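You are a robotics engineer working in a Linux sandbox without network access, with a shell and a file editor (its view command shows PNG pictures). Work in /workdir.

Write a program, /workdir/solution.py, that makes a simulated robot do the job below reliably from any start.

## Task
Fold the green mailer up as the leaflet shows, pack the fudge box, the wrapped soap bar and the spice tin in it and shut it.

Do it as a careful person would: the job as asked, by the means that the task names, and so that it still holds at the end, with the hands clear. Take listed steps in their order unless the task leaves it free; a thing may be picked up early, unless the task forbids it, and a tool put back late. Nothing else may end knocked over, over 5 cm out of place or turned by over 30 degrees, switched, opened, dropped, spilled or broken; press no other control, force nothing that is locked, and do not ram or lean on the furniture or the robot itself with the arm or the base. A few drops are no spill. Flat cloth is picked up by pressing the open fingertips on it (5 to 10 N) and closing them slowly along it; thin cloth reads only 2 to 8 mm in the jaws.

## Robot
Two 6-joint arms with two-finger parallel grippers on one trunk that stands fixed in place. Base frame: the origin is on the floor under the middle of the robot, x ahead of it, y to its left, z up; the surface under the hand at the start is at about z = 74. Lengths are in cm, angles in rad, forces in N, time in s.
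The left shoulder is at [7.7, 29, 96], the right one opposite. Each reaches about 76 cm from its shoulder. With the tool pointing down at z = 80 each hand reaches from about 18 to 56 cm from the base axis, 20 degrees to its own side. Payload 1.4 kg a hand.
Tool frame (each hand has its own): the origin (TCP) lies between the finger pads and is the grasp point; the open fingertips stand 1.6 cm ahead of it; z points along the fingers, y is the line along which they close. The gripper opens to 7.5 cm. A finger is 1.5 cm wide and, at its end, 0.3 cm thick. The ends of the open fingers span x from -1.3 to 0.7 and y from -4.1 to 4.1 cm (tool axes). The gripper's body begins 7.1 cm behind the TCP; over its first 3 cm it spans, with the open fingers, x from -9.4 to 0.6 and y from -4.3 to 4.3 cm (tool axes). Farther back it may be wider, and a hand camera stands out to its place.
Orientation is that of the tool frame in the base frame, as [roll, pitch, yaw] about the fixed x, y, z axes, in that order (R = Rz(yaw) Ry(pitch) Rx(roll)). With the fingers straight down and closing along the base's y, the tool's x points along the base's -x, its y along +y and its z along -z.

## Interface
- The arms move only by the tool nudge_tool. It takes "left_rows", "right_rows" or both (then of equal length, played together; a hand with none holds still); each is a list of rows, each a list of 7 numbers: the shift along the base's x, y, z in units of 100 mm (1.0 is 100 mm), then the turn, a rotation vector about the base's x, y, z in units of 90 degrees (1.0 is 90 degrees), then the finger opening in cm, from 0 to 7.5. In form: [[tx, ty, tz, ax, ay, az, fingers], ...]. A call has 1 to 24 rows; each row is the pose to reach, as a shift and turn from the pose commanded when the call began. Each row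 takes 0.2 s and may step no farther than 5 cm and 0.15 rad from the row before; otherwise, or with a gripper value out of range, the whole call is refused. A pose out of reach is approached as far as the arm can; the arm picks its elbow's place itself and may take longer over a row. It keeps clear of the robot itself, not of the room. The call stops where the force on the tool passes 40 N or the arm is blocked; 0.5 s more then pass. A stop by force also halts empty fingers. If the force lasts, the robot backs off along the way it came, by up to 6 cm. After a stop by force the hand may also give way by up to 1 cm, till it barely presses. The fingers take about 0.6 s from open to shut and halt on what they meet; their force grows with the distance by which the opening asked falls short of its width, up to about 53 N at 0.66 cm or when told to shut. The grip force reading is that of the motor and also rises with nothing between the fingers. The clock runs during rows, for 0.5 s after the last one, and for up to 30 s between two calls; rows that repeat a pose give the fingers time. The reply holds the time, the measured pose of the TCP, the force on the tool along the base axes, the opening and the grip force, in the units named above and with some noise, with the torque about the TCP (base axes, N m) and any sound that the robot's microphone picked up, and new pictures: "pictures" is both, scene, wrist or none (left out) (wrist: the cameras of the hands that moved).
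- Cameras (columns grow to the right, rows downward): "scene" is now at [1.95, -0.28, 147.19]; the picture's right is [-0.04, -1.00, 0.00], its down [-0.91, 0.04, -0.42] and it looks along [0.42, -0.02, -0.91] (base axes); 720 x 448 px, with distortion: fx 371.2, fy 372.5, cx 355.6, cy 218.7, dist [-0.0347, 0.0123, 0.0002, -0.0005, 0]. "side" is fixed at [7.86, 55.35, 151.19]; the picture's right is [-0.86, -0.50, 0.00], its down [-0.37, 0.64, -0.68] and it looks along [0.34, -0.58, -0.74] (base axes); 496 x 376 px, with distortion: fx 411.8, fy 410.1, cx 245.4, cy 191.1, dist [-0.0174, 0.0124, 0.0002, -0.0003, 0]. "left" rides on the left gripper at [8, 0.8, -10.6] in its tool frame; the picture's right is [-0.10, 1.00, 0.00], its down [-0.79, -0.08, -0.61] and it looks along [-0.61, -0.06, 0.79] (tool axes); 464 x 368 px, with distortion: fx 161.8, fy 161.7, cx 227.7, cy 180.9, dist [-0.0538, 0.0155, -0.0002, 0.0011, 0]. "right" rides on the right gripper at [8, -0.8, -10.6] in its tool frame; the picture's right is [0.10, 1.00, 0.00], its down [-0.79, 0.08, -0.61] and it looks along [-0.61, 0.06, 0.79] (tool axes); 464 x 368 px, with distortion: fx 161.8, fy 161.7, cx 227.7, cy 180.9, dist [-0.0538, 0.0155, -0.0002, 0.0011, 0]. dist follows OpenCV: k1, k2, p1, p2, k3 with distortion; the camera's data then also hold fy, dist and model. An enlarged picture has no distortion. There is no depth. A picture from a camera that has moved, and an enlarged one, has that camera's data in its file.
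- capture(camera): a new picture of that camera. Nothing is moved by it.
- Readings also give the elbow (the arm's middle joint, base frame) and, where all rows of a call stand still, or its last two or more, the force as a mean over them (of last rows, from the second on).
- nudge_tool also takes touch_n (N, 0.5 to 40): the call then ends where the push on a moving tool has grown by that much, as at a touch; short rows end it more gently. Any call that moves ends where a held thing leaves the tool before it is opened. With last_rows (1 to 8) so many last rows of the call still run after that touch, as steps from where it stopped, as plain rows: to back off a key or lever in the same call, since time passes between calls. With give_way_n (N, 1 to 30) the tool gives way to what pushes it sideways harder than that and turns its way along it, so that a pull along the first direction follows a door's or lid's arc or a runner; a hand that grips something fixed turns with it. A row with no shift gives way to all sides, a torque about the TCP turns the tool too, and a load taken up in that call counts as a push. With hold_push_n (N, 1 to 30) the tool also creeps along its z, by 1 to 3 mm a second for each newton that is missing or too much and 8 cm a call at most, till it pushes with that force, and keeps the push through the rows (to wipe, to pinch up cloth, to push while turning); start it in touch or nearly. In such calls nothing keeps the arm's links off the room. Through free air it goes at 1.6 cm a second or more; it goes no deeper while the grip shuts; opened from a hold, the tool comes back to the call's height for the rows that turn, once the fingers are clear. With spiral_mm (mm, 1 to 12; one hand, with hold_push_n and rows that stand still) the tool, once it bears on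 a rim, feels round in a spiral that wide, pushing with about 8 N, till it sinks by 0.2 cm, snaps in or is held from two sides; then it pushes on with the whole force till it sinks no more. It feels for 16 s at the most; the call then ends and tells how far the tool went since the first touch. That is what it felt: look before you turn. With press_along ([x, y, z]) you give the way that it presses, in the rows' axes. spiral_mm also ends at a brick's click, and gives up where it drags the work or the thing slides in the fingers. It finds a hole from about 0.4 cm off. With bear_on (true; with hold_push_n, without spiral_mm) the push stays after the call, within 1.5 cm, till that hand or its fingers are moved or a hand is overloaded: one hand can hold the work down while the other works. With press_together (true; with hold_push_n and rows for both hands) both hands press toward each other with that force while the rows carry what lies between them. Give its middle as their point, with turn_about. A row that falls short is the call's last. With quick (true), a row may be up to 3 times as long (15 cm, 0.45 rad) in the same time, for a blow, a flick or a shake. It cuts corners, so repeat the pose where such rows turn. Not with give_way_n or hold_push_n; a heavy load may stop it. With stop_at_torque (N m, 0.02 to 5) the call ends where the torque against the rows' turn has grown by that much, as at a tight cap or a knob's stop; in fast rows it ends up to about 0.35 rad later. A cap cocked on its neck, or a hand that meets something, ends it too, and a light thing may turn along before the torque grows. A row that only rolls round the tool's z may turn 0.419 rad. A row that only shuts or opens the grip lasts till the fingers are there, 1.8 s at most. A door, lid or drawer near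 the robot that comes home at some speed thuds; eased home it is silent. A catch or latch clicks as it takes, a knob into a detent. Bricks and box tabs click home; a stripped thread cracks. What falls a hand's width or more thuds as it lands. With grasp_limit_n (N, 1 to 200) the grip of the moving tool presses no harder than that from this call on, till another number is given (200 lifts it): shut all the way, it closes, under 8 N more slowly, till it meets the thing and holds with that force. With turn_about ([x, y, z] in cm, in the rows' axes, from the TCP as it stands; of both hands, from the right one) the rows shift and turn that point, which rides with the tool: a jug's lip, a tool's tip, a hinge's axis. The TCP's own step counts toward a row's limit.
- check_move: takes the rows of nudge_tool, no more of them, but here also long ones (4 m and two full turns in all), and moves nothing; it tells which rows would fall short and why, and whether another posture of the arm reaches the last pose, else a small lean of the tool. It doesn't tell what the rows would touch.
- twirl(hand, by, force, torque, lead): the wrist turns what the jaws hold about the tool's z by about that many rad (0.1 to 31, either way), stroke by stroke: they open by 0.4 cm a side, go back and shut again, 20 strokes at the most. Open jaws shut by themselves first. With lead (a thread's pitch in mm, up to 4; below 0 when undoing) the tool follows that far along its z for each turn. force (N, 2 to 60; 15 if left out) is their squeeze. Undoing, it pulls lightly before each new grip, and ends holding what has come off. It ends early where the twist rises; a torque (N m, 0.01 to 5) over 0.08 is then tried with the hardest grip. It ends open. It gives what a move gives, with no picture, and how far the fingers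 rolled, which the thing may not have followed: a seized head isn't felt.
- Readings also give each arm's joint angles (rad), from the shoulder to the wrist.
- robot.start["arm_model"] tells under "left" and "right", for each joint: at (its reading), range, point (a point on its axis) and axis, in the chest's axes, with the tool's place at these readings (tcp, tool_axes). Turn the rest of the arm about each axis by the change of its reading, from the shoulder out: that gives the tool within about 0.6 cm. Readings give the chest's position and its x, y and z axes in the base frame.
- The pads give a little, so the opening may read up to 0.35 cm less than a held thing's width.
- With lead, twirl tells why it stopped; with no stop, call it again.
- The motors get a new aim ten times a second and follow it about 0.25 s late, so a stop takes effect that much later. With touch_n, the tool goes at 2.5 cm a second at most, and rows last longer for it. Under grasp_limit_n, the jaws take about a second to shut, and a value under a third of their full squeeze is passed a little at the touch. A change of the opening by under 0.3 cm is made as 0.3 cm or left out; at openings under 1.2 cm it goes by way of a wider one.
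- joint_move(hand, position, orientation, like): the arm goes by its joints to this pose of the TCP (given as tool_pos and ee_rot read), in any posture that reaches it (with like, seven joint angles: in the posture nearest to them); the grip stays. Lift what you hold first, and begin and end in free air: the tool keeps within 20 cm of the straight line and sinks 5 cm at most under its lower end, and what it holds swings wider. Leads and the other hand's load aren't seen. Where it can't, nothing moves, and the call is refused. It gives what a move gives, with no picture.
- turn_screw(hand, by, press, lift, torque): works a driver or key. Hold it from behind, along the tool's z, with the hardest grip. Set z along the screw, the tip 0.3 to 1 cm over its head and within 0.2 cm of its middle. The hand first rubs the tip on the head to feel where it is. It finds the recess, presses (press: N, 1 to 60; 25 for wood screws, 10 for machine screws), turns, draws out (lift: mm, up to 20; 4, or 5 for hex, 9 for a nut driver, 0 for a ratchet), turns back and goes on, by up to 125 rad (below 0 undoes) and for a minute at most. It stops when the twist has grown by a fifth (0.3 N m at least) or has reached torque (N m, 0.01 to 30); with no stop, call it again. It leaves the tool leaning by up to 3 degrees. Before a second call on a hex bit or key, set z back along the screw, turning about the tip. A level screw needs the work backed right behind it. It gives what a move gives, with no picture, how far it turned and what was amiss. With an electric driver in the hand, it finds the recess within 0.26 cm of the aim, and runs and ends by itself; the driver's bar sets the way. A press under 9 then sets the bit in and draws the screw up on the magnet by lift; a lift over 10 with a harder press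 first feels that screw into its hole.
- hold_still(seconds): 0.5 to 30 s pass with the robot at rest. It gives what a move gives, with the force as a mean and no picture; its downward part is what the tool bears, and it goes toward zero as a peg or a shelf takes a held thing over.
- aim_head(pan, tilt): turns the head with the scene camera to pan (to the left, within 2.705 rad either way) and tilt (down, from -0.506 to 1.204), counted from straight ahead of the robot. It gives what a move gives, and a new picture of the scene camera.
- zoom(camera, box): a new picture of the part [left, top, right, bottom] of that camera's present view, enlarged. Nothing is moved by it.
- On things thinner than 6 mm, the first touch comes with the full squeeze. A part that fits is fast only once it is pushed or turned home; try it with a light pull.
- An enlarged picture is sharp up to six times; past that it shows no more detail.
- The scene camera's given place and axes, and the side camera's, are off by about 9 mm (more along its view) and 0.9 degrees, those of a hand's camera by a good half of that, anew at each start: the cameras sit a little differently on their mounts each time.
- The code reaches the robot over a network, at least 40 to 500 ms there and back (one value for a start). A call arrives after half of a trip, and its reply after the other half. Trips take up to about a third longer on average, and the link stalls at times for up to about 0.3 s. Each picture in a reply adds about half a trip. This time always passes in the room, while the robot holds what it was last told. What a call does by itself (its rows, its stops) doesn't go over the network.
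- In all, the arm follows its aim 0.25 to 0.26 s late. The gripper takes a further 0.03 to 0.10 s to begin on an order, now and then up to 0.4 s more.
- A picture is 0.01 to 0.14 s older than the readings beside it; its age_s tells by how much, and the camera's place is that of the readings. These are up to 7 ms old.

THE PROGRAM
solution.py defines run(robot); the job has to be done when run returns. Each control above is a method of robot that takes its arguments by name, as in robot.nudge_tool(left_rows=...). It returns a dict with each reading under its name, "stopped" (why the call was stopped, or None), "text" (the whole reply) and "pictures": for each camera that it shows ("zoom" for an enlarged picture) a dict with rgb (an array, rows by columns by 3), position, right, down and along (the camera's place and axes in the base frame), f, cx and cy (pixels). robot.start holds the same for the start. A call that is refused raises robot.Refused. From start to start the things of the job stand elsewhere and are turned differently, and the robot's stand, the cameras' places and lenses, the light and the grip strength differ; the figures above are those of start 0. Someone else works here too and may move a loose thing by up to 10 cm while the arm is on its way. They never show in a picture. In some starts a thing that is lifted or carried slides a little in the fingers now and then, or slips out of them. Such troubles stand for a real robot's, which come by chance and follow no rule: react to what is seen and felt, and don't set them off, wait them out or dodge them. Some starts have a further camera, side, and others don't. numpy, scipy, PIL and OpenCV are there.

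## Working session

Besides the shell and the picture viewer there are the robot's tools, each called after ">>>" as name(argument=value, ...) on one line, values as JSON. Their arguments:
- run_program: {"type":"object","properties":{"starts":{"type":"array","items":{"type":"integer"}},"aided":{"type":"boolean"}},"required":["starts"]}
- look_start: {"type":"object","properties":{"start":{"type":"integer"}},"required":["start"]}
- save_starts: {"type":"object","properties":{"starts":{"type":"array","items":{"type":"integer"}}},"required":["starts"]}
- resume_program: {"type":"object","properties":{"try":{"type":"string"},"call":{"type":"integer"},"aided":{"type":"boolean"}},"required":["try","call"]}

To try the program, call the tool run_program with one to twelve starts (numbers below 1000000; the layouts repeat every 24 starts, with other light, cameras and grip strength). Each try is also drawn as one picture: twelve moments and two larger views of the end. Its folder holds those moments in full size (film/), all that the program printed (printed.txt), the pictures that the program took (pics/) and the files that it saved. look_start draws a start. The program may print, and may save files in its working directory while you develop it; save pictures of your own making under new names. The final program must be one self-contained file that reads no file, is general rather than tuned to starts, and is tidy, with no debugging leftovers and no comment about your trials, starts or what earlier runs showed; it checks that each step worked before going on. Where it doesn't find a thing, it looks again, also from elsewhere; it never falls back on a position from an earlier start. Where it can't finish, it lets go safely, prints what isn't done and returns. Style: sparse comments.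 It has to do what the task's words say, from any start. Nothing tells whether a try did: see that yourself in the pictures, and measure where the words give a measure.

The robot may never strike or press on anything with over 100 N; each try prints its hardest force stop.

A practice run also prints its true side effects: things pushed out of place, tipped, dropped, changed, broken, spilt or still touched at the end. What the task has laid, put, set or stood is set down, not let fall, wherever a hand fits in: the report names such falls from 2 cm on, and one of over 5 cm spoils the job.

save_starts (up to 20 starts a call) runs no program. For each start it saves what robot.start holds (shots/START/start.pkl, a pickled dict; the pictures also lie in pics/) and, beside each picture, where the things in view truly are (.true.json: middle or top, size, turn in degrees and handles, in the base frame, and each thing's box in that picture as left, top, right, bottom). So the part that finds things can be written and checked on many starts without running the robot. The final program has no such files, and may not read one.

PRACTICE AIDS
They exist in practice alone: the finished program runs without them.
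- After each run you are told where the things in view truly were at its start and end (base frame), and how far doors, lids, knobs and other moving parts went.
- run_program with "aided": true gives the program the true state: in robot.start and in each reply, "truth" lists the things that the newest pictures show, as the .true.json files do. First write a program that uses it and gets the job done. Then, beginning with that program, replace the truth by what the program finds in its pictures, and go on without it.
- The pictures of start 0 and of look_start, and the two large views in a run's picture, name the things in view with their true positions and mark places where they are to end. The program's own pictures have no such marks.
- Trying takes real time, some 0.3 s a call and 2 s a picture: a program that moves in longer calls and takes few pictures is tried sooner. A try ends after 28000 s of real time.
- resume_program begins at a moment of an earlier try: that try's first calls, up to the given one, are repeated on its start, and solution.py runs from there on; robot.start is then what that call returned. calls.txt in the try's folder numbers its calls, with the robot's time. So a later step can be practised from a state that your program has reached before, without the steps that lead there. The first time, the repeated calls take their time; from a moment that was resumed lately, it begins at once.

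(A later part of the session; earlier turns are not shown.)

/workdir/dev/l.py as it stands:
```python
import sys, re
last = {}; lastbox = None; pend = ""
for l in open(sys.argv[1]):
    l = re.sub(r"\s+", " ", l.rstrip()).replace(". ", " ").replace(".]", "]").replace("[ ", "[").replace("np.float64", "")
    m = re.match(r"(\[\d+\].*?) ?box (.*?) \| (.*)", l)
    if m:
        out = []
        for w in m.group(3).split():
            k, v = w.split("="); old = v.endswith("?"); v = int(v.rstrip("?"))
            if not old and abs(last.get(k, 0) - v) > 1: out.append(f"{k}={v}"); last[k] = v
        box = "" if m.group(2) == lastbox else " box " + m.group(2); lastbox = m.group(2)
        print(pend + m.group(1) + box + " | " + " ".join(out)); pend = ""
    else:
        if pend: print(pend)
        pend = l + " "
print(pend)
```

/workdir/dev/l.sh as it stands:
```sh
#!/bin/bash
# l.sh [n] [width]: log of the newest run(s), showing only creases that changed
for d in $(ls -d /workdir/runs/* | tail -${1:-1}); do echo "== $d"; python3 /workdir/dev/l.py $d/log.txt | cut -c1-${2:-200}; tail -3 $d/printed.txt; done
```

```bash
cd /workdir && dev/l.sh 1 260 | sed 's/l \[[^r]* r \[/r [/'
```

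```text
== /workdir/runs/044_start7
[75] held box [32.4, 0.8, 74.4] -84 tilt 0 | front=82 back=42 LO=-3 LT=2 LI=37 LFE=-13 RO=-2 RT=2 RI=40 RFE=-13
 IK miss right 0.79 [49.54 -15.83 86.21] [0.03 1.27 0.59 1.5 0.61 -0.25] 
((47.37572092421297), 75, 90) gain 0.8 r [5.4 6.1 12.7] F[-0 4 -0] X[1 -1 1] g0.0 [77] box [32.4, 0.8, 74.5] -84 tilt 0 | back=90 lid=4 RW=20
(105, 120, 135) gain 0.8 r [3.3 -0.9 7 ] F[-0 3 1] X[-1 -1 -1] g0.0 [78] box [32.3, 0.8, 74.2] -84 tilt 0 | back=136 lid=6 LO=0
r [3 1.8 4.4] F[1 -3 8] X[-1 1 -7] g0.0 [79] box [32.3, 0.8, 74.1] -84 tilt 0 | back=138 lid=1 LT=0 LBE=-4 RBE=-4
r [3 1 3.4] F[-0 -1 23] X[-0 0 -26] g0.0 [80] | back=148 LBE=-24 RBE=-24
[82] back flat | LBE=-29 RBE=-29
[88] back box [32.3, 0.8, 74.3] -84 tilt 0 | back=85 LBE=-14 RBE=-14 RW=17
CHECKPOINT back call 88 [96] shoved box [36.7, -0.5, 74.4] -85 tilt 0 | back=79 LO=-2
[99] held box [36.7, -0.5, 74.1] -85 tilt 0 | LO=0
CHECKPOINT held call 99 
(-14.1, 20, 45) gain 0.8 r [12.5 1.5 1.8] F[1 2 -1] X[-1 1 2] g0.0 [101] | RO=0 RBE=58
(70, 90, 115, 135) gain 1.5 r [7.6 3.5 3.2] F[2 -2 1] X[-2 2 -1] g0.0 [102] box [36.7, -0.6, 74.1] -85 tilt 0 | back=70 RBE=128
[104] ear | RBE=65
(-13.2, 20, 45) gain 0.8 r [12.3 -3 2.5] F[0 -3 0] X[-0 1 1] g0.0 [106] | front=90 RFE=50
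(70, 90, 115, 135) gain 0.8 r [7.3 -3.4 3 ] F[0 2 -0] X[-1 -1 0] g0.0 [107] | front=79 RFE=140
[109] ears | RFE=71
CHECKPOINT ears call 109 
r [6.1 -7.1 4.7] F[2 -9 6] X[-1 5 -3] g0.0 [111] | front=93
 IK miss right 4.63 [50.17 -18.79 85.22] [-0.02 1.54 0.07 1.5 0.66 -0.36] 
 IK miss right 22.07 [49.3 -8.83 83.22] [0.17 2.02 0.07 1.5 0.6 -0.11] 
 >>[114] stopped in row 12 (right hand): the arm was blocked (hand on something outside); the commanded pose is now the measured one [116] ABORT | front=87 back=62 lid=-2 LBE=-10 RW=14

    see(b, "ABORT"); raise RuntimeError("stopped")
                     ^^^^^^^^^^^^^^^^^^^^^^^^^^^^^
RuntimeError: stopped
```

```bash
cd /workdir; ls; ls dev; wc -l dev/*.py
```

```text
dev
pics
runs
shots
solution.py
start0
core.py
devtools.py
exp01.py
exp02.py
exp03.py
exp04.py
exp05.py
exp06.py
exp07.py
exp08.py
exp09.py
fitk.py
l.py
l.sh
lib.py
mont.py
plan.py
rect.py
steps1.py
t1.py
t2.py
t3.py
t4.py
t5.py
  326 dev/core.py
   97 dev/devtools.py
   17 dev/exp01.py
   20 dev/exp02.py
   33 dev/exp03.py
   17 dev/exp04.py
   16 dev/exp05.py
   22 dev/exp06.py
   12 dev/exp07.py
   18 dev/exp08.py
   26 dev/exp09.py
   22 dev/fitk.py
   16 dev/l.py
  130 dev/lib.py
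   14 dev/mont.py
   72 dev/plan.py
   16 dev/rect.py
  243 dev/steps1.py
   13 dev/t1.py
   11 dev/t2.py
   11 dev/t3.py
   15 dev/t4.py
    7 dev/t5.py
 1174 total
```

```bash
cd /workdir; cat dev/core.py
```

```text
import re
import numpy as np
import cv2
from scipy.spatial.transform import Rotation as Rot

HANDS = ("left", "right")
SIDE = {"left": -1, "right": 1}
OTHER = {"left": "right", "right": "left"}
TABLE = 74.0
rad = np.radians


def A(*a):
    return np.array(a, float)


def unit(v):
    v = np.asarray(v, float)
    return v / np.linalg.norm(v)


def rot(axis, angle):
    return cv2.Rodrigues(unit(axis) * float(angle))[0]


def rotvec(R):
    return Rot.from_matrix(R).as_rotvec()


def turned(vec):
    return cv2.Rodrigues(np.asarray(vec, float))[0]


def frame(z, x):
    z = unit(z)
    x = np.asarray(x, float)
    x = unit(x - z * (x @ z))
    return np.stack([x, np.cross(z, x), z], 1)


DOWN = frame([0, 0, -1], [-1, 0, 0])
TIP = A(0, 0, 1.6)


class Kinematics:
    USED = [0, 1, 3, 4, 5, 6]

    def __init__(self, model, chest):
        self.at = np.array(model["at"])[self.USED]
        self.range = np.array(model["range"])[self.USED]
        self.point = np.array(model["point"])[self.USED] + chest
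        self.axis = np.array([unit(model["axis"][i]) for i in self.USED])
        self.tcp = np.array(model["tcp"]) + chest
        u, _, vt = np.linalg.svd(np.array(model["tool_axes"]).T)
        self.R = u @ vt

    def chain(self, q):
        R, t, points, axes = np.eye(3), np.zeros(3), [], []
        for p, a, d in zip(self.point, self.axis, q - self.at):
            points.append(R @ p + t)
            axes.append(R @ a)
            Ri = turned(a * d)
            t = R @ (p - Ri @ p) + t
            R = R @ Ri
        return R @ self.tcp + t, R @ self.R, np.array(points), np.array(axes)

    def pose(self, q):
        return self.chain(q)[:2]

    def solve(self, p, R, q):
        for _ in range(50):
            pq, Rq, points, axes = self.chain(q)
            e = np.r_[p - pq, 20 * rotvec(R @ Rq.T)]
            if np.linalg.norm(e) < 3e-3:
                break
            J = np.r_[np.cross(axes, pq - points).T, 20 * axes.T]
            dq = J.T @ np.linalg.solve(J @ J.T + 0.5 * np.eye(6), e)
            dq *= min(1, 0.4 / (np.abs(dq).max() + 1e-9))
            q = np.clip(q + dq, self.range[:, 0] + 0.04, self.range[:, 1] - 0.04)
        return q, np.linalg.norm(e)

    def levers(self, q):
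        p, R, points, axes = self.chain(q)
        return np.cross(axes, p + R @ TIP - points)


class Goal:
    """A pose of the TCP, a finger opening, and the force the fingertips are to exert there."""

    def __init__(self, p, R, grip=None, force=(0, 0, 0), by_joints=False):
        self.p, self.R, self.grip = np.asarray(p, float), R, grip
        self.force, self.by_joints = np.asarray(force, float), by_joints


class Arm:
    """Turns wanted poses into commands that allow for the joints' friction and softness."""
    BAND = A(0.005, 0.017, 0.014, 0.018, 0.018, 0.015)
    STIFF = A(80, 80, 80, 10, 10, 10)

    def __init__(self, hand, start):
        self.hand = hand
        self.kin = Kinematics(start["arm_model"][hand], np.array(start["chest position"]))
        self.read(start)
        self.grip = self.width
        self.rebase()

    def read(self, reply):
        h = self.hand
        self.p = np.array(reply[h + "_tool_pos"], float)
        self.R = Rot.from_euler("xyz", reply[h + "_ee_rot"]).as_matrix()
        self.q = self.kin.solve(self.p, self.R, np.array(reply[h + "_joint angles"])[Kinematics.USED])[0]
        self.width = reply[h + "_grip_width"]
        self.felt = np.array(reply[h + "_wrist_force"], float)

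    def rebase(self):
        self.sent = (self.p, self.R)
        self.want, self.lead, self.force = self.q, np.zeros(6), np.zeros(3)

    @property
    def tip(self):
        return self.p + self.R @ TIP

    def path(self, goal, q, force, speed):
        p, R = self.kin.pose(q)
        if goal.by_joints:
            q1, miss = self.kin.solve(goal.p, goal.R, q)
            probe = [self.kin.pose(q + (q1 - q) * s)[0] for s in np.linspace(0, 1, 7)]
            length = np.linalg.norm(np.diff(probe, axis=0), axis=1).sum()
            n = int(max(length / speed, np.abs(q1 - q).max() / 0.08)) + 1
            qs = [q + (q1 - q) * (i + 1) / n for i in range(n)]
        else:
            turn = rotvec(goal.R @ R.T)
            n = int(max(np.linalg.norm(goal.p - p) / speed, np.linalg.norm(turn) / 0.08,
                        np.linalg.norm(goal.force - force) / 4)) + 1
            qs, miss = [], 0
            for s in np.arange(1, n + 1) / n:
                q, e = self.kin.solve(p + (goal.p - p) * s, turned(turn * s) @ R, q)
                qs.append(q)
                miss = max(miss, e)
        if miss > 0.5: print("  IK miss", self.hand, round(miss, 2), goal.p, qs[-1])  # DEV
        return np.array([np.r_[q, force + (goal.force - force) * (i + 1) / len(qs)] for i, q in enumerate(qs)])

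    def command(self, q, force, grip):
        self.lead = np.clip(self.lead + (q - self.want) * 4, -np.maximum(self.BAND, -self.lead),
                            np.maximum(self.BAND, self.lead))
        self.want, self.force, self.grip = q, force, grip
        aim = q + self.lead + self.kin.levers(q) @ force / 100 / self.STIFF
        return self.kin.pose(np.clip(aim, self.kin.range[:, 0] + 0.01, self.kin.range[:, 1] - 0.01)) + (grip,)

    @property
    def exerted(self):
        """The force that the fingertips exert, judged by how far they fall short."""
        p, R = self.kin.pose(self.want)
        levers = self.kin.levers(self.q)
        return self.force + np.linalg.solve(levers.T / self.STIFF @ levers / 100, p + R @ TIP - self.tip)

    def correct(self):
        error = self.want - self.q
        held = self.kin.solve(*self.sent, self.q)[0] - self.q
        way = np.sign(error)
        self.lead = np.where(np.abs(error) > 0.002, way * np.clip(held * way, 0.85 * self.BAND, 0.05), held - error)
        return self.command(self.want, self.force, self.grip)


class Body:
    def __init__(self, robot):
        self.robot = robot
        self.reply = robot.start
        self.arm = {h: Arm(h, robot.start) for h in HANDS}

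    def take(self, reply):
        self.reply = reply
        for arm in self.arm.values():
            arm.read(reply)
        return reply

    def move(self, speed=2.5, rest=0, **ways):
        """Runs each hand through its goals; the hands reach their n-th goals together."""
        options = {k: ways.pop(k) for k in list(ways) if k not in HANDS}
        rows = {h: [] for h in ways}
        for i in range(max(map(len, ways.values()))):
            goals = {h: w[min(i, len(w) - 1)] for h, w in ways.items()}
            parts = {}
            for h, goal in goals.items():
                arm = self.arm[h]
                parts[h] = np.vstack([np.r_[arm.want, arm.force], arm.path(goal, arm.want, arm.force, speed)])
            n = max(len(part) for part in parts.values()) - 1
            for h, part in parts.items():
                arm = self.arm[h]
                grips = np.linspace(arm.grip, arm.grip if goals[h].grip is None else goals[h].grip, n + 1)[1:]
                for s, grip in zip(np.arange(1, n + 1) / n * (len(part) - 1), grips):
                    k = min(int(s), len(part) - 2)
                    state = part[k] + (part[k + 1] - part[k]) * (s - k)
                    rows[h].append(arm.command(state[:6], state[6:], grip))
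        return self.send({h: r + r[-1:] * rest for h, r in rows.items()}, **options)

    def settle(self, *hands, within=0.15, tries=2):
        for _ in range(tries):
            off = [h for h in hands if self.lag(h) > within]
            if not off:
                break
            self.send({h: [self.arm[h].correct()] * 2 for h in off})

    def lag(self, hand):
        arm = self.arm[hand]
        p, R = arm.kin.pose(arm.want)
        return np.linalg.norm(p + R @ TIP - arm.tip)

    def fingers(self, rest=3, **grips):
        options = {k: grips.pop(k) for k in list(grips) if k not in HANDS}
        for h, grip in grips.items():
            self.arm[h].grip = grip
        return self.send({h: [self.arm[h].sent + (grip,)] * rest for h, grip in grips.items()}, **options)

    def send(self, rows, carrying=False, **options):
        """Plays the rows; False if they were cut short. Card that brushes both fingers does not count as a load."""
        while any(rows.values()):
            rows = self.split(rows)
            args = dict(options)
            for h, seq in rows.items():
                p0, R0 = self.arm[h].sent
                args[h + "_rows"] = [[*map(float, (p - p0) / 10), *map(float, rotvec(R @ R0.T) / (np.pi / 2)), float(g)]
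                                     for p, R, g in seq[:24]]
                self.arm[h].sent = seq[:24][-1][:2]
            reply = self.take(self.robot.nudge_tool(**args))
            played = 24
            lost = re.search(r"stopped in row (\d+).*left the tool", reply["text"])
            short = [h for h in rows if h + " hand out of reach" in reply["text"]]
            if lost and not carrying:
                played = int(lost.group(1)) - 1
                for h in rows:
                    self.arm[h].sent = (self.arm[h].p, self.arm[h].R)
            elif reply["stopped"] or short:
                for h in (rows if reply["stopped"] else short):
                    self.arm[h].rebase()
                return False
            rows = {h: seq[played:] for h, seq in rows.items()}
        return True

    def split(self, rows):
        out = {h: [] for h in rows}
        last = {h: self.arm[h].sent for h in rows}
        for step in zip(*rows.values()):
            step = dict(zip(rows, step))
            turn = {h: rotvec(step[h][1] @ last[h][1].T) for h in rows}
            n = 1 + int(max(max(np.linalg.norm(step[h][0] - last[h][0]) / 4.8, np.linalg.norm(turn[h]) / 0.145) for h in rows))
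            for h, (p, R, grip) in step.items():
                p0, R0 = last[h]
                out[h] += [(p0 + (p - p0) * s, turned(turn[h] * s) @ R0, grip) for s in np.arange(1, n + 1) / n]
                last[h] = (p, R)
        return out


# The mailer: u runs along it to the right, v toward the lid, z up. Each panel has its parent,
# a point and the axis of its crease, and its outline on the flat blank.
CARD = 0.3


def blank_panels():
    notch = [(1.05 * np.cos(a), -11.88 + 1.05 * np.sin(a)) for a in np.linspace(np.pi, 0, 5)]
    corner = [(8.3, 22.8), (8.3, 26.3), (7.8, 27.55), (6.5, 28.1)]
    panels = {
        "base": (None, None, None, [(-9.8, -5.65), (9.8, -5.65), (9.8, 5.65), (-9.8, 5.65)]),
        "front": ("base", (0, -5.65), (-1, 0), [(-9.55, -11.88)] + notch + [(9.55, -11.88), (9.55, -5.65), (-9.55, -5.65)]),
        "back": ("base", (0, 5.65), (1, 0), [(-9.55, 5.65), (9.55, 5.65), (9.55, 11.75), (-9.55, 11.75)]),
        "lid": ("back", (0, 11.75), (1, 0), [(-8.75, 11.75), (8.75, 11.75), (8.75, 22.8), (-8.75, 22.8)]),
        "flap": ("lid", (0, 22.8), (1, 0), corner + [(-u, v) for u, v in corner[::-1]]),
    }
    ear = [(9.5, 6.1), (14.3, 6.1), (14.7, 6.5), (14.7, 10.1), (12.25, 11.5), (9.5, 11.65)]
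    sides = {
        "outer": ("base", 9.8, [(9.8, -5.8), (15.93, -5.8), (15.93, 5.8), (9.8, 5.8)]),
        "top": ("outer", 15.93, [(15.93, -5.4), (16.57, -5.4), (16.57, 5.4), (15.93, 5.4)]),
        "inner": ("top", 16.57, [(16.57, -5.4), (22.55, -5.1), (22.55, 5.1), (16.57, 5.4)]),
        "front ear": ("front", 9.5, [(u, -v) for u, v in ear[::-1]]),
        "back ear": ("back", 9.5, ear),
        "wing": ("lid", 8.73, [(8.73, 11.95), (9.9, 12.2), (11.1, 12.9), (12.5, 14.5), (13.95, 16.8), (13.95, 20.4), (8.73, 22.2)]),
    }
    for h, s in SIDE.items():
        for name, (parent, u, outline) in sides.items():
            parent = parent if parent in ("base", "front", "back", "lid") else h + " " + parent
            panels[h + " " + name] = (parent, (s * u, 0), (0, -s), [(s * a, b) for a, b in outline[::s]])
    return panels


PANELS = blank_panels()
CREASES = [name for name in PANELS if name != "base"]


class Mailer:
    """Where the mailer lies, and how far each crease is folded (degrees)."""

    def __init__(self, origin, R, folds=None):
        self.origin, self.R = np.asarray(origin, float), R
        self.fold = dict.fromkeys(CREASES, 0.0) | dict(folds or {})

    @staticmethod
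    def at(x, y, turn=0.0, folds=None):
        return Mailer(A(x, y, TABLE), rot([0, 0, 1], turn - np.pi / 2), folds)

    @property
    def turn(self):
        return np.arctan2(self.R[1, 1], self.R[0, 1])

    def but(self, folds):
        return Mailer(self.origin, self.R, self.fold | folds)

    def point(self, u, v, z=0.0):
        return self.origin + self.R @ A(u, v, z)

    def placed(self):
        out = {}
        for name, (parent, pivot, axis, _) in PANELS.items():
            if parent is None:
                out[name] = (self.R, self.origin + self.R[:, 2] * CARD / 2)
                continue
            R, t = out[parent]
            Rc, p = turned(A(*axis, 0) * rad(self.fold[name])), A(*pivot, 0)
            out[name] = (R @ Rc, R @ (p - Rc @ p) + t)
        return out

    def goal(self, hand, tip, z, x, grip=None, force=(0, 0, 0), at=TIP, by_joints=False):
        """A goal given for the right hand in the mailer's axes; the left hand gets its mirror image."""
        mirror = A(SIDE[hand], 1, 1)
        R = self.R @ frame(mirror * z, mirror * x)
        at = at * A(1, SIDE[hand], 1)
        return Goal(self.point(*(mirror * tip)) - R @ at, R, grip, self.R @ (mirror * force), by_joints)
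```

```bash
cd /workdir; cat dev/devtools.py; cat dev/exp07.py; cat dev/l.sh
```

```text
import json, pickle, os, builtins
def print(*a, **k):
    with open("log.txt", "a") as f: builtins.print(*a, file=f)
np.set_printoptions(precision=2, suppress=True, linewidth=200)
TRUE = {"front wall": "front", "back wall": "back", "lid": "lid"}
for _h in HANDS:
    TRUE.update({f"{_h} outer wall": f"{_h} outer", f"{_h} wall top": f"{_h} top", f"{_h} inner wall": f"{_h} inner",
                 f"{_h} front ear": f"{_h} front ear", f"{_h} back ear": f"{_h} back ear", f"{_h} lid wing": f"{_h} wing"})
def short(n): return "".join(w[0] for w in n.split()).upper() if " " in n else n
class Spy:
    """Wraps the robot in development: logs odd reply lines and collects the truth."""
    def __init__(s, robot):
        s.robot = robot; s.start = robot.start; s.Refused = robot.Refused; s.things = {}; s.n = 0; s.t = 0; s.cam = {}; s.fresh = set(); s.log = []
        s.note(robot.start, "start")
    def note(s, r, name):
        s.t = r.get("t", s.t); s.cam.update(r.get("pictures") or {})
        for l in r["text"].split("\n"):
            if not re.match(r"(t:|stops so far|left_|right_|chest|head pan|(left|right) joints allow|[0-9.]+ times|$)", l) and name != "check_move": print(f"  >>[{s.n}]", l[:230])
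        s.fresh = set()
        for t in r.get("truth") or []:
            n = t["name"].replace("green mailer ", ""); n = TRUE.get(n, "flap" if "flap" in n else n)
            s.things[n] = t; s.fresh.add(n)
        s.derive()
    def derive(s):
        T = s.things; F = s.fresh
        if "green mailer" not in F: return
        c = A(*T["green mailer"]["centre"]); a = rad(T["green mailer"]["yaw"])
        vs = [A(*T[f"{h} {n}"]["axis"]) * -SIDE[h] for h in HANDS for n in ("outer", "top", "inner") if f"{h} {n}" in F]
        us = [(A(*T[f"{h} outer"]["pivot"]) - c) * SIDE[h] for h in HANDS if f"{h} outer" in F]
        u = unit(sum(us)) if us else A(np.cos(a), np.sin(a), 0)
        v = unit(sum(vs)) if vs else np.cross([0, 0, 1], u); v = unit(v - u * (u @ v)); w = np.cross(u, v)
        s.R = np.stack([u, v, w], 1); s.c = c
        def ang(part, sign):
            d = [A(*T[f"{h} {part}"]["axis"]) * -SIDE[h] for h in HANDS if f"{h} {part}" in F]
            return np.degrees(np.arctan2(sign * sum(d) @ w, sum(d) @ v)) if d else None
        def put(n, val):
            if n not in F and val is not None: T[n] = dict(now=(val + 60) % 360 - 60); F.add(n)
        put("front", ang("front ear", -1)); put("back", ang("back ear", 1))
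        l = ang("wing", 1)
        if l is not None and "back" in F: put("lid", l - T["back"]["now"])
    def __getattr__(s, name):
        f = getattr(s.robot, name)
        def call(*a, **k):
            r = f(*a, **k); s.n += 1; s.note(r, name); return r
        return call
    def mailer(s):
        t = s.things["green mailer"]; a = rad(t["yaw"] + 90); a = (a + np.pi / 2) % np.pi - np.pi / 2
        return Mailer.at(t["centre"][0], t["centre"][1], a, {n: v["now"] for n, v in s.things.items() if "now" in v})
    def state(s, tag=""):
        t = s.things["green mailer"]
        print(f"[{s.n}] {tag} box {t['centre']} {t['yaw']:.0f} tilt {t['tilt']} | " + " ".join(f"{short(n)}={s.things[n]['now']:.0f}" + ("" if n in s.fresh else "?") for n in CREASES if n in s.things))
    def look(s, P, half, cam="scene"):
        c = s.cam[cam]; d = np.asarray(P) - c["position"]; z = d @ c["along"]
        x = c["cx"] + c["f"] * (d @ c["right"]) / z; y = c["cy"] + c["f"] * (d @ c["down"]) / z
        H, W = c["rgb"].shape[:2]; w = min(W / 2, c["f"] * half / z); hh = w * H / W
        x = np.clip(x, w, W - w); y = np.clip(y, hh, H - hh)
        return s.zoom(camera=cam, box=[int(x - w), int(y - hh), int(x + w), int(y + hh)])
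def tips(b, m, hands=HANDS):
    return " ".join(f"{h[0]} {m.R.T @ (b.arm[h].tip - m.origin)} F{m.R.T @ b.arm[h].felt} g{b.arm[h].width:.1f}" for h in hands)
def checkpoint(b, name, extra=None):
    s = b.robot
    st = {k: v for k, v in s.start.items() if k != "pictures"}
    pickle.dump(dict(n=s.n, start=st, arm={h: {k: v for k, v in vars(a).items() if k != "kin"} for h, a in b.arm.items()}, things=s.things, cam=s.cam, extra=extra, hold=vars(b.hold) if hasattr(b, "hold") else None), open(f"ck_{name}.pkl", "wb"))
    print(f"CHECKPOINT {name} call {s.n}")
def begin(robot, resume=None):
    s = Spy(robot)
    if not resume: return Body(s), s, None
    ck = pickle.load(open("/workdir/runs/%s/ck_%s.pkl" % resume, "rb"))
    s.start = ck["start"]; s.things = ck["things"] | s.things; s.cam = ck["cam"] | s.cam; s.n = ck["n"]
    b = Body(s)
    for h, a in b.arm.items(): vars(a).update(ck["arm"][h])
    if ck.get("hold"): b.hold = Goal(0, 0); vars(b.hold).update(ck["hold"])
    return b, s, ck["extra"]
def see(b, tag, half=30, side=True):
    s = b.robot; m = s.mailer(); P = m.point(0, 4, 3)
    if side and "side" in s.cam: s.look(P, half, "side")
    f = set(s.fresh); s.look(P, half); s.fresh |= f
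    s.state(tag); return s.mailer()
LOG = []
_take = Body.take
def _logtake(b, r):
    _take(b, r)
    for h, a in b.arm.items(): LOG.append(dict(h=h, n=b.robot.n, q=a.q, cmd=a.kin.solve(*a.sent, a.q)[0], F=a.felt, M=np.array(r[h + "_moment"]), want=a.want, ff=a.force, lead=a.lead, stop=r["stopped"]))
    pickle.dump(LOG, open("log.pkl", "wb"))
    return r
Body.take = _logtake
def tips(b, m, hands=HANDS):
    return " ".join(f"{h[0]} {np.round(m.R.T @ (b.arm[h].tip - m.origin), 1)} F{np.round(m.R.T @ b.arm[h].felt)} X{np.round(m.R.T @ b.arm[h].exerted)} g{b.arm[h].width:.1f}" for h in hands)

_send = Body.send
def _strict(b, rows, **k):
    ok = _send(b, rows, **k)
    if not ok and not k.get("touch_n") and not getattr(b, "lenient", 0):
        see(b, "ABORT"); raise RuntimeError("stopped")
    return ok
Body.send = _strict

def run(robot):
    b, s, _ = begin(robot, ("043_start7", "stage1"))
    m = s.mailer()
    fold_back(b, m); m = see(b, "back"); checkpoint(b, "back")
    shove(b, m, A(36, 0, TABLE), **NEAR); let_up(b, "left", 3); m = see(b, "shoved", side=False)
    b.hold = holder(m, "left", 5.5, -0.7, 0.3, 20, **INBOX); b.move(speed=1, left=[raised(b.hold, 1.5), slack(b.hold), b.hold])
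    m = see(b, "held"); checkpoint(b, "held")
    fold_ear(b, m, "right", "back"); m = see(b, "ear", 18, side=False)
    fold_ear(b, m, "right", "front"); m = see(b, "ears", 18, side=False); checkpoint(b, "ears")
    nudge_walls(b, m, "right"); m = see(b, "nudged", 18, side=False)
    lift_side(b, m, "right"); checkpoint(b, "lifted"); fold_side(b, m, "right"); m = see(b, "side", 18); checkpoint(b, "side")
#!/bin/bash
# l.sh [n] [width]: log of the newest run(s), showing only creases that changed
for d in $(ls -d /workdir/runs/* | tail -${1:-1}); do echo "== $d"; python3 /workdir/dev/l.py $d/log.txt | cut -c1-${2:-200}; tail -3 $d/printed.txt; done
```

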